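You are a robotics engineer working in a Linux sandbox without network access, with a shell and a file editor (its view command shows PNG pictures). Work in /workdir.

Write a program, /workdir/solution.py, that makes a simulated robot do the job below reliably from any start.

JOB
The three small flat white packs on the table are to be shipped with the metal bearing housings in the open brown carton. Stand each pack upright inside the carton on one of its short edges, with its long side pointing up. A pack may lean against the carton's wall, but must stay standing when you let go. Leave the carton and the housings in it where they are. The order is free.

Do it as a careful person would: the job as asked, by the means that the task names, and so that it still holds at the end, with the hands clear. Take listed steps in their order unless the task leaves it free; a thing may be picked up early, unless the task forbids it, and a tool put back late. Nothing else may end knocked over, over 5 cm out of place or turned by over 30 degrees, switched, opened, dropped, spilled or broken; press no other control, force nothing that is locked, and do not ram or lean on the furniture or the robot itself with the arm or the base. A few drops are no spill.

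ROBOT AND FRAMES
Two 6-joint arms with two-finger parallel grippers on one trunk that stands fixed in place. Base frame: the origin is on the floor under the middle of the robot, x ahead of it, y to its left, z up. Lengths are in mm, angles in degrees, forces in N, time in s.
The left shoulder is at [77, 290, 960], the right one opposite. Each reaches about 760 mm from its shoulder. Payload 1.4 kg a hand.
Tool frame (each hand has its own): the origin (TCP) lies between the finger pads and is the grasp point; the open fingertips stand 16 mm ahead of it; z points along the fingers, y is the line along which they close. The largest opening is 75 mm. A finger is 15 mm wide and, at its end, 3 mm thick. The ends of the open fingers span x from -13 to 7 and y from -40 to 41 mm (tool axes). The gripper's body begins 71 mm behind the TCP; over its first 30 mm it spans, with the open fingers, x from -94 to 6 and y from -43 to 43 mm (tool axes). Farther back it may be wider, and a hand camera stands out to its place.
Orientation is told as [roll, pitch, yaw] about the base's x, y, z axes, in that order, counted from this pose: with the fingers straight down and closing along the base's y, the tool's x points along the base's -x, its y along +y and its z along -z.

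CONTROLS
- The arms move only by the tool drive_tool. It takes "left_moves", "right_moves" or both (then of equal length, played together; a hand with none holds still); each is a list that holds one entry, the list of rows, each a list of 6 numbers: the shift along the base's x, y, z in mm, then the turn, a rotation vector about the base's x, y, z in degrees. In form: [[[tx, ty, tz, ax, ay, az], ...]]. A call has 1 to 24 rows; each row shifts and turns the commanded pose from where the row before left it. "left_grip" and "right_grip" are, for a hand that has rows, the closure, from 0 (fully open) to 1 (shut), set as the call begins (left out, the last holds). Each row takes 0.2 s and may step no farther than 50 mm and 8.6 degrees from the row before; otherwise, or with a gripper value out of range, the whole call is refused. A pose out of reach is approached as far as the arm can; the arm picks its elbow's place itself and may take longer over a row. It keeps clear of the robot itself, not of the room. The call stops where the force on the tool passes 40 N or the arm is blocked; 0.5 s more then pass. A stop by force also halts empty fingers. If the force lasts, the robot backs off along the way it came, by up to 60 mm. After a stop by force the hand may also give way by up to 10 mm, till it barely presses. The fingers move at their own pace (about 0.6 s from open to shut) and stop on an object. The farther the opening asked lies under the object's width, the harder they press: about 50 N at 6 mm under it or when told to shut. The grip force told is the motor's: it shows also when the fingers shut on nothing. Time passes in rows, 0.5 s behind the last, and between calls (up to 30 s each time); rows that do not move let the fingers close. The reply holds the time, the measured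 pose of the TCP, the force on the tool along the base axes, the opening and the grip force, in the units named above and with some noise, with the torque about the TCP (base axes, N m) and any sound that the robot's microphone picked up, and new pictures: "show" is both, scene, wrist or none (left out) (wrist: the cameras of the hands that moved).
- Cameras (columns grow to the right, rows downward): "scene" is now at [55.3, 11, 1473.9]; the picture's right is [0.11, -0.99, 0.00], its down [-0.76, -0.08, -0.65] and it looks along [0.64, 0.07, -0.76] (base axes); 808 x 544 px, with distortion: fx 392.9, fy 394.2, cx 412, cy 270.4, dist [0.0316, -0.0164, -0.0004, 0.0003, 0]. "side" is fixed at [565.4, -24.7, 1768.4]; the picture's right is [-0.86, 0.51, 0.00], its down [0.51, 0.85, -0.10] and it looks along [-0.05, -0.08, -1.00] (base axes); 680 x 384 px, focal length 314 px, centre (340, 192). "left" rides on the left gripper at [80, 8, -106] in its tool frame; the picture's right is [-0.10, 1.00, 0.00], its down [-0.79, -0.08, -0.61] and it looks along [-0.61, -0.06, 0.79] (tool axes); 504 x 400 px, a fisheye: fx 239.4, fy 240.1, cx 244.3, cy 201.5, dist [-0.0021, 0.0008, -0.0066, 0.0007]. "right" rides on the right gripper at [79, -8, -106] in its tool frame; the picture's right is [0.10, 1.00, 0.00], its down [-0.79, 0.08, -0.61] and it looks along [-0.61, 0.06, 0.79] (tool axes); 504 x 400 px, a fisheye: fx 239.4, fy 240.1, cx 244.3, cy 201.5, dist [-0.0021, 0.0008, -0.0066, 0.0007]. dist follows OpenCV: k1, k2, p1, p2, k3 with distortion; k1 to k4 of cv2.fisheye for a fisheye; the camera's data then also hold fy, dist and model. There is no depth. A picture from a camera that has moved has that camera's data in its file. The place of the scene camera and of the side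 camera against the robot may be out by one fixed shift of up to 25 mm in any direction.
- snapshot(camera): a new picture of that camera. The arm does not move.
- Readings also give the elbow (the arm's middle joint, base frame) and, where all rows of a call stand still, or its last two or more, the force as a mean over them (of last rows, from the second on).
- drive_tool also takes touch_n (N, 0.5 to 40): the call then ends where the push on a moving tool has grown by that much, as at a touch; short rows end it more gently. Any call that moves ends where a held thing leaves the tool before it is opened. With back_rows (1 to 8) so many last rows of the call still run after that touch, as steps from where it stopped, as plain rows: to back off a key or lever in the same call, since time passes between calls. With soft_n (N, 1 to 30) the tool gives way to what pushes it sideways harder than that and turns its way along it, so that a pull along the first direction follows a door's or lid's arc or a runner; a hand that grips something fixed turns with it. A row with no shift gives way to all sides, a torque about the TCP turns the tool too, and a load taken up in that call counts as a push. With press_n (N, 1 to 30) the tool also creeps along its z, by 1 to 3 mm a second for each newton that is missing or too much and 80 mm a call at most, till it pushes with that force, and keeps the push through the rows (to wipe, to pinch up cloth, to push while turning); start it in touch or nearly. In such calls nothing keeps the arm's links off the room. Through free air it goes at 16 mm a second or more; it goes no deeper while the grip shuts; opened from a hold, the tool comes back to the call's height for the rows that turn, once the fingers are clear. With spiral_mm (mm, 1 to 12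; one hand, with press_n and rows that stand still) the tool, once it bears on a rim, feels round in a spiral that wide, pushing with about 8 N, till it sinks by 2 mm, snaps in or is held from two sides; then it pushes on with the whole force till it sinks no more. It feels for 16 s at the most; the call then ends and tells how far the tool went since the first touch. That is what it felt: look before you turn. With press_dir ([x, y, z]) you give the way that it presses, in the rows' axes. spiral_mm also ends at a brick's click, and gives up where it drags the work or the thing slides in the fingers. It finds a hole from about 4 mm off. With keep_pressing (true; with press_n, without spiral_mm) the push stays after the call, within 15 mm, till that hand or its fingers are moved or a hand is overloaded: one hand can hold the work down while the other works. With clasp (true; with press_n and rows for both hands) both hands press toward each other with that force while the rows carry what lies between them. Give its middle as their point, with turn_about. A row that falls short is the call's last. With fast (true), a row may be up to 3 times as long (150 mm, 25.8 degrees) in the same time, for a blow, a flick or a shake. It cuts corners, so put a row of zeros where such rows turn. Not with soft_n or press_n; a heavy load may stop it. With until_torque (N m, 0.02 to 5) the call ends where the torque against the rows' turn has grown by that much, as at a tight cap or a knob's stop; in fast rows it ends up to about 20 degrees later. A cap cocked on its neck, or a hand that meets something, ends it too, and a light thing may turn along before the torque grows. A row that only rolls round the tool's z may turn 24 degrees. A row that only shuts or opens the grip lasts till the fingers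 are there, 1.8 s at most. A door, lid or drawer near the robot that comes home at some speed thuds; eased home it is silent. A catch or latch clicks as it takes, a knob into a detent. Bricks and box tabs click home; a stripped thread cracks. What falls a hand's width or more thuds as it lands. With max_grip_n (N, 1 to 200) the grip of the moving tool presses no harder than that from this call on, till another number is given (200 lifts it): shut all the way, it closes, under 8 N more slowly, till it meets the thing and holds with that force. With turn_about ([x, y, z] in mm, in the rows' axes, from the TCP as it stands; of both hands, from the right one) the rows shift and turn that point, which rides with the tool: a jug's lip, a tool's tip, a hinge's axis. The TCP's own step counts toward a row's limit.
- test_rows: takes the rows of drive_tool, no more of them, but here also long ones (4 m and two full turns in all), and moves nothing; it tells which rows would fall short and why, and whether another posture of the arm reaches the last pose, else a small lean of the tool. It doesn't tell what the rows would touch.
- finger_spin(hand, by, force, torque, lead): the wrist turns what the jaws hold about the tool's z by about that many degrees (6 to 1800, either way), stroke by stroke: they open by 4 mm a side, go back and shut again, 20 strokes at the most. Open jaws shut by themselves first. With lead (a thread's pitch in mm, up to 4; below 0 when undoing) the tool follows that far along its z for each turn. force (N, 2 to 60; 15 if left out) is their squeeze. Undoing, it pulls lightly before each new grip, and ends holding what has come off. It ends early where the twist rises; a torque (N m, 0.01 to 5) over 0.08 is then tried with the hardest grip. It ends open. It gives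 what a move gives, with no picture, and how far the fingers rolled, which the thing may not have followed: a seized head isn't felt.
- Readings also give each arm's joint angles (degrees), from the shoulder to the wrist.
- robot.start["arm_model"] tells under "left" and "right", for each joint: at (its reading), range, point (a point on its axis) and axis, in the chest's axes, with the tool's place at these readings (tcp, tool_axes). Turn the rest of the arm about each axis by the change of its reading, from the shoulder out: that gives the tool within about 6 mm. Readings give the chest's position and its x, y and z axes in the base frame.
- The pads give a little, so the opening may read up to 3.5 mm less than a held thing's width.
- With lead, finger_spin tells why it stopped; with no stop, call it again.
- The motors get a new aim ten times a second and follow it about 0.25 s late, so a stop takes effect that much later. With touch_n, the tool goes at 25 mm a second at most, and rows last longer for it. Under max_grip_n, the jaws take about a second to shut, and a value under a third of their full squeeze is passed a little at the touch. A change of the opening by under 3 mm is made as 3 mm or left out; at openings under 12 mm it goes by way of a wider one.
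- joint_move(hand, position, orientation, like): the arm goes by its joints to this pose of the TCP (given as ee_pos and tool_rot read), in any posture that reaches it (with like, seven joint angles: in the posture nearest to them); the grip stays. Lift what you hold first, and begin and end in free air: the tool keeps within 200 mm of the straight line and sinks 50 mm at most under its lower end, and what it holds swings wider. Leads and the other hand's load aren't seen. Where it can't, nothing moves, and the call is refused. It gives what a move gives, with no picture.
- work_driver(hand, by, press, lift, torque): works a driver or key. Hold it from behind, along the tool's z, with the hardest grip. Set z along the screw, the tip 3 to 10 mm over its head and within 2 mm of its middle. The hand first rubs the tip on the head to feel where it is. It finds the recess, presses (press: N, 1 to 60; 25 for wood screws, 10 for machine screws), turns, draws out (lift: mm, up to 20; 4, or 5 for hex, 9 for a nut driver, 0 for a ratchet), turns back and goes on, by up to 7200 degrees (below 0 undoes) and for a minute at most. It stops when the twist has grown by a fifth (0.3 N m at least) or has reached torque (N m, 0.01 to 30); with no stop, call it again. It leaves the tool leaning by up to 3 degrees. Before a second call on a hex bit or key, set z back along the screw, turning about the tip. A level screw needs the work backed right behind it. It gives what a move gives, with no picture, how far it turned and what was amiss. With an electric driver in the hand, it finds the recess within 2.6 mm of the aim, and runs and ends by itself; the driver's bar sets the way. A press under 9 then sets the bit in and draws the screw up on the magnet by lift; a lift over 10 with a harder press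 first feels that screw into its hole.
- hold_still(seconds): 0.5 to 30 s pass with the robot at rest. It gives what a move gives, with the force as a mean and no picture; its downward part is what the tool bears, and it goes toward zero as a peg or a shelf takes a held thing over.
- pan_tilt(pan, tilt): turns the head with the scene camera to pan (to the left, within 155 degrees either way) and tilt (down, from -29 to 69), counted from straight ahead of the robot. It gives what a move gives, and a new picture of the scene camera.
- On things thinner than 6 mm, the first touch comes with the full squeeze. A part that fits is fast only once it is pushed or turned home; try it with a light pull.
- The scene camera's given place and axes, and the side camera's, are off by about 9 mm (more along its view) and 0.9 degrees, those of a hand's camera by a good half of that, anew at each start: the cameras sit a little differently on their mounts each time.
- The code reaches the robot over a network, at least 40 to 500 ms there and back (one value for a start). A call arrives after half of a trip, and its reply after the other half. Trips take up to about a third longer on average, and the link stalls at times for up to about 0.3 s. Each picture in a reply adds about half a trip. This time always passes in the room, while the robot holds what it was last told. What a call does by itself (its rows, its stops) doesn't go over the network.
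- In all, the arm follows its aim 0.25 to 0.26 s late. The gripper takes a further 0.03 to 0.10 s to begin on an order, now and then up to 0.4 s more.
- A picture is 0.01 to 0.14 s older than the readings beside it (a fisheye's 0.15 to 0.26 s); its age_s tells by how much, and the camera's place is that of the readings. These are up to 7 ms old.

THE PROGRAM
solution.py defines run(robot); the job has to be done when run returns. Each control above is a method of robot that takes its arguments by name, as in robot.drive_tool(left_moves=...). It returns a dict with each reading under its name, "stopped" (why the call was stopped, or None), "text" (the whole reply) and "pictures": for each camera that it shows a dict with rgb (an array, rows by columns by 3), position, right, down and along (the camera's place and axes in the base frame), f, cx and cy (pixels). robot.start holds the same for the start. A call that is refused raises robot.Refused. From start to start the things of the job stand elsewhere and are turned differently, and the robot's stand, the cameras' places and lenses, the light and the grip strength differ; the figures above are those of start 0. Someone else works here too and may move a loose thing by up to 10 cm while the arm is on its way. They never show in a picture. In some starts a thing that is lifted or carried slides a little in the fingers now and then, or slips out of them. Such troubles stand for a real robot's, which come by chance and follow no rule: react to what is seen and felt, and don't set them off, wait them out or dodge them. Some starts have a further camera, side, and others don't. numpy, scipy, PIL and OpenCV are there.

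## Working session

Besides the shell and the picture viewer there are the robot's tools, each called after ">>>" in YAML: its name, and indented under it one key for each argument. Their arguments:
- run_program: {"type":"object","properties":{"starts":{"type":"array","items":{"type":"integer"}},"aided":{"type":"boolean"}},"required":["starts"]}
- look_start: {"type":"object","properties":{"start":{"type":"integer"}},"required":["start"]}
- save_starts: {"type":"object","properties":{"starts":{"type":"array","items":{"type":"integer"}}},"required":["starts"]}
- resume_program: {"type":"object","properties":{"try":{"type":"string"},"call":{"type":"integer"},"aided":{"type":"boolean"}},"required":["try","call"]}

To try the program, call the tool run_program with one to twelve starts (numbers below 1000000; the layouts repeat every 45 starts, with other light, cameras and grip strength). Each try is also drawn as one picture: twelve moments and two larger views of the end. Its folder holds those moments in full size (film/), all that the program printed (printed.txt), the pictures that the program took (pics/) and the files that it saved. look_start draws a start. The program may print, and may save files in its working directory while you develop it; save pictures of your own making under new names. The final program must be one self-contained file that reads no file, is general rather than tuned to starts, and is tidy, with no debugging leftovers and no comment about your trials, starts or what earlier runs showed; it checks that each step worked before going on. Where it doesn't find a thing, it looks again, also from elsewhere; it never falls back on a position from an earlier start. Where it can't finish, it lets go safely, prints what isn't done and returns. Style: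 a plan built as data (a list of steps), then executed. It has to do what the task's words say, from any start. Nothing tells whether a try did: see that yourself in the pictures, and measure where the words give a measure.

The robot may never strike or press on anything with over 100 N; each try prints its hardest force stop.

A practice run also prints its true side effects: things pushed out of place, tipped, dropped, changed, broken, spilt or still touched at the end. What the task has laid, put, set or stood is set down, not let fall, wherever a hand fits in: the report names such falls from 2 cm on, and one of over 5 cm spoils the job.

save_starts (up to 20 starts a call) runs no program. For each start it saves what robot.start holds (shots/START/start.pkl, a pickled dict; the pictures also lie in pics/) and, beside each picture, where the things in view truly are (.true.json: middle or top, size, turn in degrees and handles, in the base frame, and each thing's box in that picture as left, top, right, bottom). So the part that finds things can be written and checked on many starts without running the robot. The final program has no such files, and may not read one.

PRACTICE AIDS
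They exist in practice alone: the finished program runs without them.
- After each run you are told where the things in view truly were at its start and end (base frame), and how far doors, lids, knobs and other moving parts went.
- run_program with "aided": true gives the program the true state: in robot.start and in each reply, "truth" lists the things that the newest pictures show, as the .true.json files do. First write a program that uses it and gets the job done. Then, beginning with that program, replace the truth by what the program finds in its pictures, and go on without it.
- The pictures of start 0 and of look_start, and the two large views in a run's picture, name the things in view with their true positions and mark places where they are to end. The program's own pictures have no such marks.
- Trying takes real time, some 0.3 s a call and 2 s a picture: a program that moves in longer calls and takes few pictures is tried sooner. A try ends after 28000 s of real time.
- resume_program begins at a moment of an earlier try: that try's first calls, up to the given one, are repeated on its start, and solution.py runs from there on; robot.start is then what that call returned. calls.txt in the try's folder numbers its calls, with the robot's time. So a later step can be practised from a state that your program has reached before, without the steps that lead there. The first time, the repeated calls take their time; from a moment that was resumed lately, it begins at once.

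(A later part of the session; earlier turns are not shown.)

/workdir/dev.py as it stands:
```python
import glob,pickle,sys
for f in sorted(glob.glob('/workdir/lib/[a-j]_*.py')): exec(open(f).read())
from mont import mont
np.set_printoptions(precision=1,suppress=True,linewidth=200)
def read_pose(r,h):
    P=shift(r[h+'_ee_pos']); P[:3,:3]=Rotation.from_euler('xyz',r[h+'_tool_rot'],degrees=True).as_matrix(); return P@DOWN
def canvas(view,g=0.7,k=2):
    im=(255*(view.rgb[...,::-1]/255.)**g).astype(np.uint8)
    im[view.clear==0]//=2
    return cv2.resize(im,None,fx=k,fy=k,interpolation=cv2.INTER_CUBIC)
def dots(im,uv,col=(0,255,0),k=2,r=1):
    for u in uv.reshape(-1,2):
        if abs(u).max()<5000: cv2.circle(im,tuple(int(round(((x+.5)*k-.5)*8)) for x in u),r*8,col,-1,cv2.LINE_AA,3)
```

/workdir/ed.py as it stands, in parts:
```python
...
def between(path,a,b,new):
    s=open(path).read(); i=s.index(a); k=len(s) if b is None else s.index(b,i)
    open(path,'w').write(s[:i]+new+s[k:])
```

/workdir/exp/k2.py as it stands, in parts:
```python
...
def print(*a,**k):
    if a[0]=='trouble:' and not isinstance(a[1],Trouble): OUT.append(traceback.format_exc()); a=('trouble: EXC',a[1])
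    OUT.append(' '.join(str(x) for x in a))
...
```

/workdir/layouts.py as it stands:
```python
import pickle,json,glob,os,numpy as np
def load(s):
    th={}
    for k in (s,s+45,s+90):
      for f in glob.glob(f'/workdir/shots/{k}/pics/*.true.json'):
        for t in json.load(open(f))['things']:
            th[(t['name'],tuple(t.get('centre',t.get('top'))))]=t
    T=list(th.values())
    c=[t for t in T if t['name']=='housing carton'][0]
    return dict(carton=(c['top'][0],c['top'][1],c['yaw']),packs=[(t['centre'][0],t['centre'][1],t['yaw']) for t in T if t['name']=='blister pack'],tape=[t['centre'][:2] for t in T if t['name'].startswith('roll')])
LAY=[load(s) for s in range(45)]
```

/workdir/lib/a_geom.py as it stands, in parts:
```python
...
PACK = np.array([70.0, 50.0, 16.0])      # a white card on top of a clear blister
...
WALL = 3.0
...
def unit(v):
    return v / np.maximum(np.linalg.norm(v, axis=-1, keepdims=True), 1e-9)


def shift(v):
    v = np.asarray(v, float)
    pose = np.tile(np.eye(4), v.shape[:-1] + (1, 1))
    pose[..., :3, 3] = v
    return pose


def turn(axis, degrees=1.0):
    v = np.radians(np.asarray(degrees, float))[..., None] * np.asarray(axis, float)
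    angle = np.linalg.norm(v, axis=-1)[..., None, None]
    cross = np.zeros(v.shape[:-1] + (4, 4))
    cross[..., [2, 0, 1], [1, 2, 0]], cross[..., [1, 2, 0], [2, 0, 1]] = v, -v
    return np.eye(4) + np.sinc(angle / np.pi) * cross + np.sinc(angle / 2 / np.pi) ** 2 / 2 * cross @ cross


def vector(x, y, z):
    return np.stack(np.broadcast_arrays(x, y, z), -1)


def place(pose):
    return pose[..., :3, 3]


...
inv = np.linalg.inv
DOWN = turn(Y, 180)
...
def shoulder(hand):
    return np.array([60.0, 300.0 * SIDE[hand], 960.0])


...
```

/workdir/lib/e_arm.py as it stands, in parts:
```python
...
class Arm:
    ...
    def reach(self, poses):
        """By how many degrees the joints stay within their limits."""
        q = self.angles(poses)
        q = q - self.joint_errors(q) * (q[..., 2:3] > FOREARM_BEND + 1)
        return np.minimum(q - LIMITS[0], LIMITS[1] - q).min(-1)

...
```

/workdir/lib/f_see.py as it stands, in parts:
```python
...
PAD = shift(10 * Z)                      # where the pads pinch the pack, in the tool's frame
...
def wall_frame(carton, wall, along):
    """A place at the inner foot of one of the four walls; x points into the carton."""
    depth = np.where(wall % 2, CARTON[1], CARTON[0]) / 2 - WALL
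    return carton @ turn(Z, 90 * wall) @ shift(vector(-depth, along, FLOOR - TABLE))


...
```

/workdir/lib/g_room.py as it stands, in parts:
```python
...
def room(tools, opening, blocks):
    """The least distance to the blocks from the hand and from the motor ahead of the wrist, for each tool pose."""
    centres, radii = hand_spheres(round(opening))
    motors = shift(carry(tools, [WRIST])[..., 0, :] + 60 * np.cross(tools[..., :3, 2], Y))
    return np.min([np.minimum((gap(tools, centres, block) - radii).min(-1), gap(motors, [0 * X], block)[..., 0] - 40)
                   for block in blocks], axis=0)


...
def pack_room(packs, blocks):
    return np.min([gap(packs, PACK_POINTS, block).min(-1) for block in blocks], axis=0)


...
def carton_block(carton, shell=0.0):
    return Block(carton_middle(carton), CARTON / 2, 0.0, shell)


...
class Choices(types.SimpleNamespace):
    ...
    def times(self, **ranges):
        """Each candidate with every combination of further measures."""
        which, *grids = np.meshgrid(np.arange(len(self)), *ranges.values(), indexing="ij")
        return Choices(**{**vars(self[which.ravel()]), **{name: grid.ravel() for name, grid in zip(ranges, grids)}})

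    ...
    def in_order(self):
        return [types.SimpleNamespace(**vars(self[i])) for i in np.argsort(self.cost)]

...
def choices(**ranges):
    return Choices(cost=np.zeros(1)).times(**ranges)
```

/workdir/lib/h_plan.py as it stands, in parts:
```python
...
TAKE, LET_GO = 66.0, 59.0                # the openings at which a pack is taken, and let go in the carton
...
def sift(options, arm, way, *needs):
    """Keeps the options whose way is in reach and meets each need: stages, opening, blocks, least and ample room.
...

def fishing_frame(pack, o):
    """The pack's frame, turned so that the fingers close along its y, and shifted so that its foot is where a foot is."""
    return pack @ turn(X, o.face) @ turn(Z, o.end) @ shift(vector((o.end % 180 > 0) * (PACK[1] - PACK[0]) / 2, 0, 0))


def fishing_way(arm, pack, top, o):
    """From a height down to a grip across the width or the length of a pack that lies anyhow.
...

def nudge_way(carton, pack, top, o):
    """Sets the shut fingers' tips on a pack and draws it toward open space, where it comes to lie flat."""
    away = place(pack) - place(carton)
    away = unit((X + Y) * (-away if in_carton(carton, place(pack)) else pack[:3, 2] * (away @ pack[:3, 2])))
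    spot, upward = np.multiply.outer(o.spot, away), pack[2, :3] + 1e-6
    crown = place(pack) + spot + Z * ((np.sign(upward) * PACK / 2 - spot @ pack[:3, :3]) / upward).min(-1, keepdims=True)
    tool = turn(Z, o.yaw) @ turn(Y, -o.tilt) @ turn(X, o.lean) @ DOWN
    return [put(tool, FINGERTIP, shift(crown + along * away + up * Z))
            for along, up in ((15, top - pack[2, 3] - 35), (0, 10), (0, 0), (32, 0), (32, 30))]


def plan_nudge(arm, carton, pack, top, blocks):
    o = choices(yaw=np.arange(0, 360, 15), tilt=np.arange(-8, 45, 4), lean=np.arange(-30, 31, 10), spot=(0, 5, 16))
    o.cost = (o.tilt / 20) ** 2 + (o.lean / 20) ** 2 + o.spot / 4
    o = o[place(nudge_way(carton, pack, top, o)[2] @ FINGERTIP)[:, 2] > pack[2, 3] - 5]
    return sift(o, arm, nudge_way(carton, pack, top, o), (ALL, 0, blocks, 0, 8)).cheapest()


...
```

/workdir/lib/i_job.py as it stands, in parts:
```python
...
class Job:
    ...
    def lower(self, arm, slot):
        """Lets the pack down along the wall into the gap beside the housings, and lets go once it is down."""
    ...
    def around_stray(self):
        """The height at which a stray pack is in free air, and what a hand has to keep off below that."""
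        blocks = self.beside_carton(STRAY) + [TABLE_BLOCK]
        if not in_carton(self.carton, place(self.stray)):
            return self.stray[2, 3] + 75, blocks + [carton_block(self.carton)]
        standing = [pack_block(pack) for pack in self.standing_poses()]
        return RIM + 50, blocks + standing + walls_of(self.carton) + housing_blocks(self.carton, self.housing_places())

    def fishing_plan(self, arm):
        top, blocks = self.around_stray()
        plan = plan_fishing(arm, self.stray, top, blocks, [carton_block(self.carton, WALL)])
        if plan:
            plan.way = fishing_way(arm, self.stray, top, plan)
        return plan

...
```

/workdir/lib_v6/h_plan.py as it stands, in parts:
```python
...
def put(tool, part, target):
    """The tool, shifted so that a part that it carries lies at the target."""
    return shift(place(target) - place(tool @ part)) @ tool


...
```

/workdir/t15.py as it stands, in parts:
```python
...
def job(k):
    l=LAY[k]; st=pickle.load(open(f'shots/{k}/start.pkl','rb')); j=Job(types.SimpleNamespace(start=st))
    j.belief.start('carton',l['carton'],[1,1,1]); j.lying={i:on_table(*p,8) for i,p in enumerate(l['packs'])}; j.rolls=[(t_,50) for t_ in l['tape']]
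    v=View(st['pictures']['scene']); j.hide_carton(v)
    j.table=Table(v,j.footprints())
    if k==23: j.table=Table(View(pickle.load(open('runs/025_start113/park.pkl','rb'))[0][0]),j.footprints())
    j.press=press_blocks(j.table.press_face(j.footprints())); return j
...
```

```bash
cd /workdir && OMP_NUM_THREADS=1 python t57.py | cut -c1-170; cat t63.py
```

```text
24.0 []
24.1 []
24.2 [([5.0, -8.0, 38.0], 180)]
34.0 [([11.0, -61.0, 28.0], 90)]
34.1 [([11.0, -61.0, 28.0], 90)]
37.0 [([-123.0, 137.0, 8.0], 180)]
37.1 [([-123.0, 137.0, 8.0], 180), ([-252.0, 66.0, -742.0], 180)]
37.2 [([-123.0, 137.0, 8.0], 180), ([36.0, -26.0, 38.0], 180), ([-252.0, 66.0, -742.0], 180)]
42.0 [([54.0, -59.0, 38.0], 90)]
42.1 [([54.0, -59.0, 38.0], 90)]
42.2 [([54.0, -59.0, 38.0], 90), ([230.0, -974.0, -742.0], 180)]
9.0 []
136.0 []
136.1 []
136.2 []
137.0 []
137.1 [([-60.0, -23.0, 55.0], 90)]
137.2 [([-193.0, 179.0, 35.0], 90), ([-60.0, -23.0, 55.0], 90)]
138.0 []
138.1 [([-17.0, 11.0, 37.0], 169)]
138.2 [([-14.0, 9.0, 37.0], 170), ([-83.0, 30.0, 35.0], 153)]
142.0 [([-95.0, 29.0, 47.0], 77)]
142.1 [([-95.0, 29.0, 47.0], 77)]
143.0 []
144.0 [([-14.0, -42.0, 54.0], 74)]
144.1 [([-11.0, -48.0, 52.0], 56), ([-45.0, -14.0, 47.0], 152)]
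144.2 [([-11.0, -48.0, 52.0], 56), ([-239.0, 64.0, 25.0], 90), ([-47.0, -13.0, 47.0], 152)]
101 [([-33.0, -57.0, 28.0], 90)]
96 [([55.0, 43.0, 35.0], 158), ([-10.0, -61.0, 38.0], 90), ([-102.0, 11.0, 38.0], 90)]
103 [([101.0, 16.0, 38.0], 90), ([30.0, -58.0, 38.0], 90), ([-34.0, -57.0, 38.0], 90)]
from t57 import *
import time
from layouts import LAY
st=pickle.load(open('shots/1/start.pkl','rb'))
for name,V in dataset():
    views=views_of(V); C=V[-1]['carton']; H=V[0].get('housings',[])
    mid=place(V[0]['drop']) if 'drop' in V[0] and not in_carton(C,place(V[0]['drop'])) else place(C)
    j=Job(types.SimpleNamespace(start=st)); j.belief.start('carton',[*place(C)[:2],heading(C)],[1,1,1]); j.housings=H
    p,s=find_stray(views,C,j.housing_places(),mid,[])
    if s<3.2 or (not in_carton(C,mid) and abs(p[2,2])>.96): continue
    if in_carton(C,mid) and as_standing(C,p): print(name,'stands',np.round(as_standing(C,p))); continue
    j.stray=p; t=time.time(); out=f"{name} {place(inv(C)@p).round()} tilt {np.degrees(np.arccos(abs(p[2,2]))):.0f} up {np.degrees(np.arccos(abs(p[2,0]))):.0f}"
    top,blocks=j.around_stray()
    for h,a in j.arms.items():
        g=j.fishing_plan(a); n=plan_nudge(a,C,p,top,blocks)
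        out+=f" | {h[0]} "+(f"c{g.cost:.0f} e{g.end} f{g.first} t{g.tilt} l{g.lean} o{g.overhang} a{g.aside} r{g.arch}" if g else '-')+(f" N{n.cost:.0f}" if n else '')
    print(out,f'{time.time()-t:.1f}s')
```

```bash
cd /workdir && sed -n '14,56p;208,262p' runs/035_start82/log.txt | sed -E 's/est\(c\) //; s/ +/ /g; s/\[ /[/g; s/the //g; s/\.0( |$)/\1/g' | cut -c1-190
```

```text
#23 t33.6 survey table
 [7] carton 0.93 [532. 29.4 9.5]
#25 t37 grip pack with left hand left 0
 [8] pack 1 [596.4 198. 0.2] [91.1 156.4 8. ] true-est [1.5 6. 0. ] tilt 0
 tips True [4.8 -0.2 -12.1 -0.2 0.4 0.4]
 [9] pack 1 [596.2 198.7 0.1] [89.5 158.1 8. ] true-est [3.1 4.2 0. ] tilt 0
 [10] pack 1 [596.3 198.3 0. ] [89.3 157.5 8. ] true-est [3.3 4.9 0. ] tilt 0
#47 t79 turn pack upright left -17
 plan_pivot cost=1.2 wall=0 along=0 tip=0 tilt=0 extra=0
 [11] carton 0.95 [534.4 28.9 9.1] swing 46.1 pinch [-18.5 0. 3.3] [-127. -1.4 174.1] true-est [2.9 -0.1 -5.1] tilt 27 (was 46; )
 pivot #55 n3 off [-8. 2.2 0.5] F [3.9 -5.6 0.6] w 49.6
trouble: pack does not hang in fingers as it should
#61 t97.8 survey table
 [13] carton 0.89 (110,) [536.3 31.6 9.1] swing -11 pinch [-36.7 0. 3. ] [20.2 28.5 212.6] true-est [-2.8 13.1 0.4] tilt 70
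 [14] carton 0.96 (25,) [536.4 30.9 9.1] swing -11 pinch [-36.7 0. 3. ] [-130.2 -42.2 211.6] true-est [-6.1 6.3 -3.6] tilt 81
#65 t107.6 lay pack down for left hand left left 3
 plan_handover cost=0 pack=[370. -120. 758.]
 lay_down #70 n3 off [4.8 -6.7 10.5] F [-1.8 2.5 5.8] w 49.6
trouble: left hand cannot get pack down to table
#71 t127.4 survey table
 [15] carton 0.83 (110,) [535.4 31.5 9.9] swing -11 pinch [-36.7 0. 3. ] [-31.8 9.8 210.7] true-est [-0.6 -15.2 9.3] tilt 33
 [16] carton 0.98 (25,) [535.6 31.2 9.4] swing -11 pinch [-36.7 0. 3. ] [-125.9 -38.4 212. ] true-est [15.6 -11.2 6. ] tilt 29
#75 t135 lay pack down for left hand left left 3
 plan_handover cost=0 pack=[370. -120. 758.]
 lay_down #80 n3 off [6.1 -8.4 10.7] F [-2.2 3.1 4.9] w 49.6
trouble: left hand cannot get pack down to table
#81 t154.5 survey table
 [17] carton 0.82 (110,) [535.1 31.6 9.7] swing -11 pinch [-36.7 0. 3. ] [-32. 10. 211.5] true-est [-1.8 -17.3 12.5] tilt 33
 [18] carton 0.97 (25,) [535.5 31.7 9.4] swing -11 pinch [-36.7 0. 3. ] [-125.6 -41.6 211.8] true-est [16.6 -12.3 8.2] tilt 24
#85 t162.1 lay pack down for left hand left left 3
 plan_handover cost=0 pack=[370. 150. 758.]
 lay_down #90 n3 off [2.1 -5.7 6.5] F [-2.4 -0.2 8. ] w 49.6
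#92 t185.3 grip pack with left hand left 3
 [19] pack 1 [370.9 152.5 -75.7] [-142.4 146.3 8. ] true-est [3.2 -2.9 0. ] tilt 0
 [20] pack 1 [370.4 152.6 -75.5] [-142.2 145.8 8. ] true-est [3. -2.4 0. ] tilt 0
 [21] pack 1 [369.6 152.6 -75. ] [-142.4 145.4 8. ] true-est [3.2 -2.1 0. ] tilt 0
#105 t200.1 turn pack upright left -17
 plan_pivot cost=1.2 wall=0 along=0 tip=0 tilt=0 extra=0
 [22] carton 0.97 [533.8 31.6 9.5] swing 45.8 pinch [-17. 0. 4.] [-123.6 1.5 171.6] true-est [8.1 -0.4 -3.6] tilt 24 (was 46; )
 [23] carton 0.96 [533.7 31.2 9.5] swing -22 pinch [-27.3 0. 3.5] [-140.4 3. 157.4] true-est [0.7 -0.7 1.6] tilt 89 (was -21; 0.95)
#122 t223.3 stand pack in carton left cost=5.1 wall=0 along=24 tip=6 lean=10 rest=7 drop=0 arch=10 slope=0 inward=28 hand=left
 [24] carton 0.97 [534.5 29.8 9.1] swing -22 pinch [-28. 1. 3.] [-66. 27. 166.9] true-est [-0.5 -1. 0.1] tilt 97 (was -22; 0.93)
trouble: Q drop slot [-68.2 24.5 167.9]
#392 t789.2 grip pack with right hand right 0
 [115] pack 1 F [340.3 -93.8 122.5] [-213.4 -94. 8. ]
 [116] pack 1 F [341.1 -95. 122.7] [-212.9 -95.3 8. ]
 [117] pack 1 F [340.6 -93.8 122.3] [-213. -94. 8.]
#405 t820.3 turn pack upright right -9
 plan_pivot cost=2.6 wall=0 along=0 tip=0 tilt=0 extra=0
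 [118] carton 0.94 [535.8 32.6 9.1] swing 54.4 pinch [-20.3 0. 3.5] [-120.9 -1.9 176.7] true-est [3.9 0.2 -4.7] tilt 153 (was 54; )
trouble: pack does not hang in fingers as it should
#418 t839.8 survey table
 [120] carton 0.00 (110,) [535.8 32.6 9.1] swing -27 pinch [-36. 0. 3.] [-39.1 -19.3 216.7] true-est [-3. 5.4 2.3] tilt 112
 [121] carton 0.88 (110,) [537. 28.8 8.4] swing -27 pinch [-36. 0. 3.] [5.3 -96.6 253.9] true-est [-2.3 4.6 3.1] tilt 105
 [122] carton 0.96 (25,) [535.6 30.4 8.6] swing -27 pinch [-36. 0. 3.] [-110.8 62.9 206.8] true-est [2.2 1. 5.2] tilt 114
#424 t850.8 lay pack down for right hand right right 3
 plan_handover cost=0 pack=[370. -120. 758.]
#431 t870.8 grip pack with right hand right 3
 [123] pack 1 F [366. -128.6 60.4] [-191.3 -131.8 8. ]
 [124] pack 1 F [366.6 -129.4 60. ] [-190.5 -132.3 8. ]
 [125] pack 1 F [365.6 -128.2 59.6] [-191.3 -131. 8. ]
#441 t882.6 turn pack upright right -19
 plan_pivot cost=0.9 wall=0 along=0 tip=0 tilt=0 extra=0
 [126] carton 0.95 [535.3 30. 8.5] swing 46.1 pinch [-17.2 0. 3.6] [-124.8 -1.5 174.6] true-est [1.7 -0.2 -3.6] tilt 156 (was 46; )
 pivot #449 n3 off [-5.6 -4.3 -0.5] F [2.3 4.3 -0.5] w 50
 [127] carton 0.94 [535.4 30.1 8.6] swing -27 pinch [-20.7 0. 3. ] [-143.2 -1.7 161.1] true-est [-0.1 0.6 -3.1] tilt 92 (was -23; 0.89)
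#455 t902.3 stand pack in carton right cost=4.1 wall=1 along=54 tip=0 lean=12 rest=7 drop=9 arch=10 slope=0 inward=28 hand=right
 [128] carton 0.87 [534.6 30.7 8.7] swing -22 pinch [-28.7 0. 3.5] [-58.2 -25.8 149.2] true-est [-0.4 -1.4 2.8] tilt 84 (was -27; 0.97)
 [129] carton 0.00 [534.6 30.7 8.7] swing -22 pinch [-28.7 0. 3.5] [-60.7 -29.1 158.3] true-est [-0. 1.2 4.7] tilt 84
 [129] carton 0.00 (20,) [534.6 30.7 8.7] swing -22 pinch [-28.7 0. 3.5] [-60.7 -29.1 158.3] true-est [-0. 1.2 4.7] tilt 84
 [129] carton 0.00 (50,) [534.6 30.7 8.7] swing -22 pinch [-28.7 0. 3.5] [-60.7 -29.1 158.3] true-est [-0. 1.2 4.7] tilt 84
trouble: right hand does not see carton where it was
#459 t909.8 survey table
 [130] carton 0.86 (110,) [534.7 29.6 8.5] swing -22 pinch [-28.7 0. 3.5] [-53.6 -2. 263.9] true-est [-2.8 -1.2 1.1] tilt 78
 [131] carton 0.83 (25,) [534. 28.6 8.2] swing -22 pinch [-28.7 0. 3.5] [5.8 -92.6 261.5] true-est [-4.2 -2.1 -0.5] tilt 99
#463 t916.8 turn pack upright right -17
#463 t916.8 stand pack in carton right cost=2.9 wall=1 along=54 tip=0 lean=10 rest=7 drop=0 arch=10 slope=0 inward=28 hand=right
trouble: pack does not hang in fingers as it should
#465 t926.1 survey table
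 [133] carton 0.96 (110,) [533.2 30.3 8.6] swing -23 pinch [-36. 0. 4.] [-62.7 -31.5 223.8] true-est [-5.2 -2.3 -3.8] tilt 106
 [134] carton 0.00 (25,) [533.2 30.3 8.6] swing -23 pinch [-36. 0. 4.] [8. -99.3 252.6] true-est [-2.2 -0.2 -4.6] tilt 99
 [135] carton 0.93 (25,) [533.6 30.6 8.6] swing -23 pinch [-36. 0. 4.] [7. 21.6 262.3] true-est [1.4 -2.8 -2.3] tilt 77
#471 t935.1 lay pack down for right hand right right 3
 plan_handover cost=0 pack=[370. -120. 758.]
 lay_down #476 n3 off [6.6 4.2 6.1] F [-1. -0.2 6.9] w 49.6
 TEXT 477 right hand out of reach, approached as far as arm can: row 1 (row 1: arm can't take that pose from this posture; [349.1, -134.9, 789.1] [-0.6, -54.7, 46.3] [-1.2, 0.1, 1.1]
#479 t956.8 grip pack with right hand right 3
 [136] pack 1 F [375. -115.3 45.9] [-178.4 -120.4 8. ]
 [137] pack 1 F [375.6 -114.6 45.8] [-177.6 -119.8 8. ]
 [138] pack 1 F [375.8 -114.4 46. ] [-177.2 -119.5 8. ]
#489 t968.6 turn pack upright right -17
 plan_pivot cost=0.9 wall=0 along=0 tip=0 tilt=0 extra=0
 TEXT 490 stopped in row 6 (right hand): held thing left tool; commanded pose is now measured one [363.4, -111.0, 904.5] [4.1, -43.9, 39.5] [0.9, 0.4, 0.5]
trouble: pack slipped out of fingers
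#491 t972.6 survey table
 [139] carton 0.97 [534.7 31.4 8.9]
 [140] carton 0.93 [534.4 31.2 9. ]
 [141] carton 0.90 [534.2 31.1 9. ]
```

```bash
cd /workdir && cat layouts.py | head -20; cat dev.py | head -30; sed -n 1,40p t15.py; grep -n "def finger_points" -A14 lib/c_find.py
```

```text
import pickle,json,glob,os,numpy as np
def load(s):
    th={}
    for k in (s,s+45,s+90):
      for f in glob.glob(f'/workdir/shots/{k}/pics/*.true.json'):
        for t in json.load(open(f))['things']:
            th[(t['name'],tuple(t.get('centre',t.get('top'))))]=t
    T=list(th.values())
    c=[t for t in T if t['name']=='housing carton'][0]
    return dict(carton=(c['top'][0],c['top'][1],c['yaw']),packs=[(t['centre'][0],t['centre'][1],t['yaw']) for t in T if t['name']=='blister pack'],tape=[t['centre'][:2] for t in T if t['name'].startswith('roll')])
LAY=[load(s) for s in range(45)]
import glob,pickle,sys
for f in sorted(glob.glob('/workdir/lib/[a-j]_*.py')): exec(open(f).read())
from mont import mont
np.set_printoptions(precision=1,suppress=True,linewidth=200)
def read_pose(r,h):
    P=shift(r[h+'_ee_pos']); P[:3,:3]=Rotation.from_euler('xyz',r[h+'_tool_rot'],degrees=True).as_matrix(); return P@DOWN
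def canvas(view,g=0.7,k=2):
    im=(255*(view.rgb[...,::-1]/255.)**g).astype(np.uint8)
    im[view.clear==0]//=2
    return cv2.resize(im,None,fx=k,fy=k,interpolation=cv2.INTER_CUBIC)
def dots(im,uv,col=(0,255,0),k=2,r=1):
    for u in uv.reshape(-1,2):
        if abs(u).max()<5000: cv2.circle(im,tuple(int(round(((x+.5)*k-.5)*8)) for x in u),r*8,col,-1,cv2.LINE_AA,3)
from dev import *
from layouts import LAY
import time
def job(k):
    l=LAY[k]; st=pickle.load(open(f'shots/{k}/start.pkl','rb')); j=Job(types.SimpleNamespace(start=st))
    j.belief.start('carton',l['carton'],[1,1,1]); j.lying={i:on_table(*p,8) for i,p in enumerate(l['packs'])}; j.rolls=[(t_,50) for t_ in l['tape']]
    v=View(st['pictures']['scene']); j.hide_carton(v)
    j.table=Table(v,j.footprints())
    if k==23: j.table=Table(View(pickle.load(open('runs/025_start113/park.pkl','rb'))[0][0]),j.footprints())
    j.press=press_blocks(j.table.press_face(j.footprints())); return j
def go(j,arm,a,b,held):
    arm.held=held; arm.opening=75 if held is None else 50; arm.read=a
    try: w=plan_travel(arm,b,j.blocks()+[TABLE_BLOCK],j.table); return '.'*(len(w)-1)
    except Trouble: return '!!!'
    finally: arm.held=None
if __name__=='__main__':
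  for k in map(int,sys.argv[1:]):
    j=job(k); t=time.time()
    try: P=plan_packing(j)
    except Trouble as e: print(k,e); continue
    s=f'{k} {time.time()-t:.0f}s '; t=time.time()
    for st in P:
      try:
        n=st.action.__name__; a=st.arguments
        if n=='drag':
            d=plan_drag(a[0],j.pressers(a[0]),j.lying[a[1]],j.blocks(a[1]),j.table); s+=f' D{d.arm.hand[0]}{np.linalg.norm(d.move):.0f}'+'s'*int(d.press.spot>0); j.lying[a[1]]=shift(d.move)@j.lying[a[1]]
        if n=='grip':
            g=plan_grip(a[0],j.lying[a[1]],j.blocks(a[1])); w=grip_way(j.lying[a[1]],g); s+=' '+go(j,a[0],HOME[a[0].hand],w[0],None)+f'G{a[0].hand[0]}{g.tilt}'; b=90-g.tilt; del j.lying[a[1]]; at=shift(30*Z)@w[-1]
        if n=='lay_down':
            h=plan_handover(a[0],min(90-b,48),a[1],j.blocks(),j.table); s+=f' H{place(h.pack)[:2]}'; j.lying[a[2]]=h.pack
        if n=='pivot':
            pv=plan_pivot(a[0],j.carton,held_at(b),a[1]-4,j.beside_carton(),j.table); w=pivot_way(j.carton,held_at(b),a[1]-4,pv); s+=' '+go(j,a[0],at,w[0],held_at(b))+f'P{round(pv.cost)}'; at=w[-1]; b=a[1]-2
        if n=='lower': s+=' '+go(j,a[0],at,slot_way(a[0],j.carton,a[1],held_at(b))[0],held_at(b))+f'L{a[1].cost:.0f}'+(f'r{a[1].rest}' if a[1].rest>3 else '')+(f'd{a[1].drop}' if a[1].drop else '')+(f't{a[1].tip}' if abs(a[1].tip)>12 else '')+' |'
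      except AttributeError as e: s+=f' NO-{n}'; break
    print(s,f'{time.time()-t:.0f}s',flush=True)
5:def finger_points(opening, side):
6-    """Corners of one finger in the tool's frame."""
7-    corners = [(7, 0, 16), (7, 3, 16), (-8, 0, 16), (-8, 3, 16), (7, 0, -64), (7, 25, -47), (7, 25, -64),
8-               (-62, 0, -36), (-93, 0, -47), (-93, 25, -47), (-93, 25, -64), (-93, 0, -64)]
9-    return (np.array(corners, float) + opening / 2 * Y) * [1, side, 1]
10-
11-
12-def filled(points, steps=5):
13-    """The points with further ones between them, so that a lens bends their hull."""
14-    share = np.linspace(0, 1, steps)[:, None, None, None]
15-    return (points[:, None] * share + points[None] * (1 - share)).reshape(-1, 3)
16-
17-
18-def box_corners(half):
19-    return np.array(list(itertools.product((-1, 1), repeat=3))) * half
```

```bash
cd /workdir && cat > t68.py <<'E'
from t15 import *
import os
if os.environ.get('SUB'): exec(os.environ['SUB'])
rng=np.random.default_rng(0)
kind=sys.argv[1]
for k in map(int,sys.argv[2:]):
    j=job(k); j.lying={}; C=j.carton; t=time.time(); out=f"{k} {np.round(LAY[k]['carton'])} "
    if kind=='flat':
      for x,y in ((0,0),(-40,0),(40,0),(-70,0),(70,0),(0,-30),(0,30)):
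        out+=f' {x},{y}:'
        for yaw in (0,45,90,135):
            j.stray=C@shift([x,y,38])@turn(Z,yaw)
            if pack_room(j.stray,[carton_block(C,WALL)])<0: out+='_'; continue
            ps=[p for p in (j.fishing_plan(a) for a in j.arms.values()) if p]
            out+='-' if not ps else 'L' if min(ps,key=lambda p:p.cost).first else 'W'
    else:
      for wall,al in ((0,0),(2,0),(1,-60),(1,0),(1,60),(3,-60),(3,0),(3,60)):
        j.stray=wall_frame(C,wall,al)@shift([10,0,25])@turn(Z,90)@turn(X,90)
        ps=[p for p in (j.fishing_plan(a) for a in j.arms.values()) if p]
        top,blocks=j.around_stray(); ns=[n for n in (plan_nudge(a,C,j.stray,top,blocks) for a in j.arms.values()) if n]
        out+=f' {wall},{al}:'+('-' if not ps else 'L' if min(ps,key=lambda p:p.cost).first else 'W')+('n' if ns else '')
    print(out,f'{time.time()-t:.0f}s',flush=True)
E
export OMP_NUM_THREADS=1; (python t68.py flat 0 1 2 3 4 5 6 7 > v/o1.txt &  python t68.py gap 0 1 2 3 4 5 6 7 8 9 10 11 > v/o2.txt; wait); cat v/o1.txt v/o2.txt
```

```text
0 [642. -32. -19.]  0,0:---- -40,0:W-W- 40,0:---- -70,0:---- 70,0:---- 0,-30:---- 0,30:---- 3s
1 [520.  -7.  22.]  0,0:W-W- -40,0:W-W- 40,0:W-W- -70,0:W--- 70,0:W--- 0,-30:L-W- 0,30:L-W- 7s
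2 [484. -72. 162.]  0,0:W-W- -40,0:W-W- 40,0:W-W- -70,0:W--- 70,0:W--- 0,-30:L-W- 0,30:L-W- 8s
3 [528.   6. -16.]  0,0:---- -40,0:W-W- 40,0:---- -70,0:W--- 70,0:---- 0,-30:---- 0,30:---- 6s
4 [ 356.   41. -101.]  0,0:W-W- -40,0:W-W- 40,0:W-W- -70,0:W--- 70,0:W--- 0,-30:L-W- 0,30:L-W- 13s
5 [453.  16. 119.]  0,0:W-W- -40,0:W-W- 40,0:W-W- -70,0:W--- 70,0:W--- 0,-30:L-W- 0,30:L-W- 10s
6 [642.  24.  92.]  0,0:--W- -40,0:---- 40,0:--W- -70,0:---- 70,0:---- 0,-30:---- 0,30:---- 4s
7 [623.  28. -23.]  0,0:---- -40,0:W-W- 40,0:---- -70,0:W--- 70,0:W--- 0,-30:---- 0,30:---- 4s
0 [642. -32. -19.]  0,0:- 2,0:- 1,-60:- 1,0:- 1,60:-n 3,-60:-n 3,0:- 3,60:- 3s
1 [520.  -7.  22.]  0,0:-n 2,0:-n 1,-60:-n 1,0:-n 1,60:-n 3,-60:-n 3,0:-n 3,60:-n 10s
2 [484. -72. 162.]  0,0:-n 2,0:-n 1,-60:-n 1,0:-n 1,60:-n 3,-60:-n 3,0:Ln 3,60:-n 13s
3 [528.   6. -16.]  0,0:- 2,0:- 1,-60:- 1,0:-n 1,60:-n 3,-60:-n 3,0:-n 3,60:- 10s
4 [ 356.   41. -101.]  0,0:-n 2,0:-n 1,-60:-n 1,0:Ln 1,60:-n 3,-60:-n 3,0:-n 3,60:-n 21s
5 [453.  16. 119.]  0,0:-n 2,0:-n 1,-60:-n 1,0:-n 1,60:-n 3,-60:-n 3,0:Ln 3,60:-n 16s
6 [642.  24.  92.]  0,0:- 2,0:- 1,-60:- 1,0:- 1,60:- 3,-60:- 3,0:- 3,60:- 2s
7 [623.  28. -23.]  0,0:- 2,0:- 1,-60:- 1,0:-n 1,60:-n 3,-60:-n 3,0:-n 3,60:- 3s
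8 [466. -30. -18.]  0,0:-n 2,0:-n 1,-60:-n 1,0:Ln 1,60:-n 3,-60:-n 3,0:-n 3,60:-n 13s
9 [500.  22. 101.]  0,0:-n 2,0:-n 1,-60:-n 1,0:-n 1,60:-n 3,-60:-n 3,0:Ln 3,60:-n 11s
10 [578. -23.  32.]  0,0:-n 2,0:-n 1,-60:- 1,0:-n 1,60:-n 3,-60:-n 3,0:-n 3,60:- 6s
11 [568. -21.  20.]  0,0:-n 2,0:-n 1,-60:-n 1,0:-n 1,60:-n 3,-60:-n 3,0:-n 3,60:-n 7s
```

```bash
cd /workdir && cat > t69.py <<'E'
from t15 import *
j=job(4); j.lying={}; C=j.carton
j.stray=C@shift([0,0,38])@turn(Z,45); top,blocks=j.around_stray(); arm=j.arms['left']
for end in (0,180):
  for tilt in (0,8,16,24,32,40):
    o=types.SimpleNamespace(face=0,end=end,first=0,tilt=tilt,lean=0,overhang=38,aside=0,arch=0)
    w=np.array(fishing_way(arm,j.stray,top,o)); print(end,tilt,arm.reach(w).min().round(),np.array([room(w,TAKE,[b]).min() for b in blocks]).round())
print(len(blocks))
E
OMP_NUM_THREADS=1 python t69.py
```

```text
0 0 13.0 [237. 147. 272.  34. -11.  42.  18.   5.   8.  18.  34.  23.]
0 8 25.0 [250. 160. 285.  33. -11.  42.  18.   5.   8.  20.  38.  22.]
0 16 36.0 [265. 175. 300.  32.  -7.  42.  18.   5.   9.  21.  42.  21.]
0 24 47.0 [278. 188. 313.  32.  -8.  41.  18.   6.  10.  21.  44.  21.]
0 32 49.0 [285. 195. 320.  31. -13.  39.  17.   6.  11.  22.  45.  20.]
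0 40 40.0 [292. 202. 327.  31. -16.  37.  17.   7.  12.  22.  46.  20.]
180 0 -45.0 [280. 190. 315.  34. -11.  34.  18.   8.   5.  18.  42.  23.]
180 8 -47.0 [267. 177. 302.  33. -11.  38.  20.   8.   5.  18.  42.  22.]
180 16 -48.0 [256. 166. 291.  32.  -7.  42.  21.   9.   5.  18.  42.  21.]
180 24 -50.0 [245. 155. 280.  32.  -8.  44.  21.  10.   6.  18.  41.  21.]
180 32 -51.0 [236. 146. 271.  31. -13.  45.  22.  11.   6.  17.  39.  20.]
180 40 -53.0 [229. 139. 264.  31. -16.  46.  22.  12.   7.  17.  37.  20.]
12
```

```bash
cd /workdir && cp -r lib lib_v7 && cat > e1.py <<'E'
from ed import *
between('lib/h_plan.py','def fishing_frame(','def nudge_way(','''def fishing_grip(o):
    """A grip across the width or, on edge, the thickness of a pack, in a frame whose y runs between the gripped faces."""
    grip = shift(vector(o.along, o.aside, np.where(o.face % 180, PACK[1] / 2 - 8, 3))) @ turn(Z, o.twist)
    return grip @ turn(X, o.lean) @ turn(Y, -o.tilt) @ DOWN @ inv(PAD)


def fishing_way(arm, pack, top, o):
    """From a height down to a grip on a pack that lies anyhow."""
    grip = pack @ turn(X, o.face) @ turn(Z, o.end) @ fishing_grip(o)
    up = unit(Z - grip[..., 2:3, 1] * grip[..., :3, 1])
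    outward = np.cross(unit(place(pack) - shoulder(arm.hand)), Z)
    height = top - pack[2, 3]
    return [put(turn(outward, share * o.arch) @ grip, PAD, shift(rise) @ grip @ PAD)
            for rise, share in ((height * Z + 25 * up, 1), (0.6 * height * Z + 25 * up, 0.4), (25 * up, 0), (0 * up, 0))]


def plan_fishing(arm, pack, top, blocks, walls):
    """The best grip on a pack that lies anyhow. Fingers that come down askew turn the pack as they close."""
    o = choices(face=(0, 90, 180, 270), end=(0, 180), tilt=np.arange(-16, 129, 8), lean=(-14, 0, 14),
                twist=(-24, -12, 0, 12, 24), along=(-23, -11, 0, 11), aside=(0,), arch=(0,))
    steep = -fishing_way(arm, pack, top, o)[-1][:, 2, 2]
    o.cost = 8 * (1 - steep) + abs(o.lean) / 6 + (o.twist / 10) ** 2 + abs(o.tilt - 30) / 60
    o = o[(steep > 0.6) & ((o.tilt <= 48) | (o.face % 180 == 0) & (o.along < -20))]
    o = o[arm.reach(fishing_way(arm, pack, top, o)[-1]) > 3.5]
    plans = []
    for opening, extra, fitting in ((72, 0, o), (64, 2, o[(o.face % 180 == 0) & (o.twist == 0)]),
                                    (34, 2, o[(o.face % 180 > 0) & (abs(o.twist) < 20)])):
        some = fitting[room(fishing_way(arm, pack, top, fitting)[-1], opening, blocks) > -2].times(arch=(0, 20, 40))
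        some.cost = some.cost + extra + some.arch / 30
        some = sift(some, arm, fishing_way(arm, pack, top, some), (np.s_[-1:], opening, blocks, -2, 6),
                    (np.s_[:-1], opening, blocks, -2, 6)).times(opening=(opening,))
        way = np.array(fishing_way(arm, pack, top, some))
        plans += some[pack_room(way[:2] @ inv(way[-1]) @ pack, walls).min(0) > -2].in_order()[:1]
    return min(plans, key=lambda plan: plan.cost, default=None)


''')
E
python e1.py && cat > t68.py <<'E'
from t15 import *
import os
if os.environ.get('SUB'): exec(os.environ['SUB'])
kind=sys.argv[1]
def code(j):
    ps=[p for p in (j.fishing_plan(a) for a in j.arms.values()) if p]
    if not ps: return '-'
    p=min(ps,key=lambda p:p.cost); c='T' if p.face%180 else 'W'
    return c if p.cost<14 else c.lower()
for k in map(int,sys.argv[2:]):
    j=job(k); j.lying={}; C=j.carton; t=time.time(); out=f"{k} {np.round(LAY[k]['carton'])} "
    if kind=='flat':
      for x,y in ((0,0),(-40,0),(40,0),(-70,0),(70,0),(0,-30),(0,30)):
        out+=f' {x},{y}:'
        for yaw in (0,45,90,135):
            j.stray=C@shift([x,y,38])@turn(Z,yaw)
            out+='_' if pack_room(j.stray,[carton_block(C,WALL)])<0 else code(j)
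    else:
      for wall,al in ((0,0),(2,0),(1,-60),(1,0),(1,60),(3,-60),(3,0),(3,60)):
        j.stray=wall_frame(C,wall,al)@shift([21,0,26])@turn(Y,28)@turn(Z,90)@turn(X,90)
        out+=f' {wall},{al}:'+code(j)
    print(out,f'{time.time()-t:.0f}s',flush=True)
E
export OMP_NUM_THREADS=1; (python t68.py flat 0 1 2 3 4 6 7 10 > v/o1.txt &  python t68.py gap 0 1 2 3 4 5 6 7 8 9 10 11 > v/o2.txt; wait); cat v/o1.txt v/o2.txt
```

```text
0 [642. -32. -19.]  0,0:-wW- -40,0:W-W- 40,0:---- -70,0:W--- 70,0:---- 0,-30:--W- 0,30:---- 3s
1 [520.  -7.  22.]  0,0:WWWW -40,0:WWWW 40,0:WWWW -70,0:WW-W 70,0:WW-W 0,-30:-WWW 0,30:-wWW 5s
2 [484. -72. 162.]  0,0:WWWW -40,0:WWWW 40,0:WWWW -70,0:WW-W 70,0:WW-W 0,-30:-WWW 0,30:-WWW 6s
3 [528.   6. -16.]  0,0:-WWW -40,0:WWWW 40,0:---- -70,0:W--- 70,0:---- 0,-30:--W- 0,30:--W- 4s
4 [ 356.   41. -101.]  0,0:WWWW -40,0:WWWW 40,0:WWWW -70,0:WW-W 70,0:WW-W 0,-30:-WWW 0,30:-WWW 9s
6 [642.  24.  92.]  0,0:--W- -40,0:--W- 40,0:--W- -70,0:---- 70,0:---- 0,-30:---- 0,30:--W- 2s
7 [623.  28. -23.]  0,0:-w-w -40,0:W-W- 40,0:---w -70,0:W--- 70,0:---- 0,-30:--w- 0,30:---- 3s
10 [578. -23.  32.]  0,0:WWWW -40,0:WWWW 40,0:WwWW -70,0:W--- 70,0:W--w 0,-30:-wW- 0,30:-wWW 3s
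0 [642. -32. -19.]  0,0:- 2,0:- 1,-60:- 1,0:- 1,60:T 3,-60:T 3,0:T 3,60:- 1s
1 [520.  -7.  22.]  0,0:T 2,0:T 1,-60:T 1,0:T 1,60:T 3,-60:T 3,0:T 3,60:T 2s
2 [484. -72. 162.]  0,0:T 2,0:T 1,-60:T 1,0:T 1,60:T 3,-60:T 3,0:T 3,60:T 2s
3 [528.   6. -16.]  0,0:- 2,0:- 1,-60:- 1,0:T 1,60:T 3,-60:T 3,0:T 3,60:- 1s
4 [ 356.   41. -101.]  0,0:T 2,0:T 1,-60:T 1,0:T 1,60:T 3,-60:T 3,0:T 3,60:T 3s
5 [453.  16. 119.]  0,0:T 2,0:T 1,-60:T 1,0:T 1,60:T 3,-60:T 3,0:T 3,60:T 3s
6 [642.  24.  92.]  0,0:- 2,0:- 1,-60:T 1,0:T 1,60:t 3,-60:- 3,0:- 3,60:- 1s
7 [623.  28. -23.]  0,0:- 2,0:- 1,-60:- 1,0:T 1,60:T 3,-60:T 3,0:T 3,60:- 1s
8 [466. -30. -18.]  0,0:T 2,0:T 1,-60:T 1,0:T 1,60:T 3,-60:T 3,0:T 3,60:T 2s
9 [500.  22. 101.]  0,0:T 2,0:T 1,-60:T 1,0:T 1,60:T 3,-60:T 3,0:T 3,60:T 2s
10 [578. -23.  32.]  0,0:T 2,0:T 1,-60:T 1,0:T 1,60:T 3,-60:T 3,0:T 3,60:t 1s
11 [568. -21.  20.]  0,0:T 2,0:T 1,-60:T 1,0:T 1,60:T 3,-60:T 3,0:T 3,60:T 1s
```

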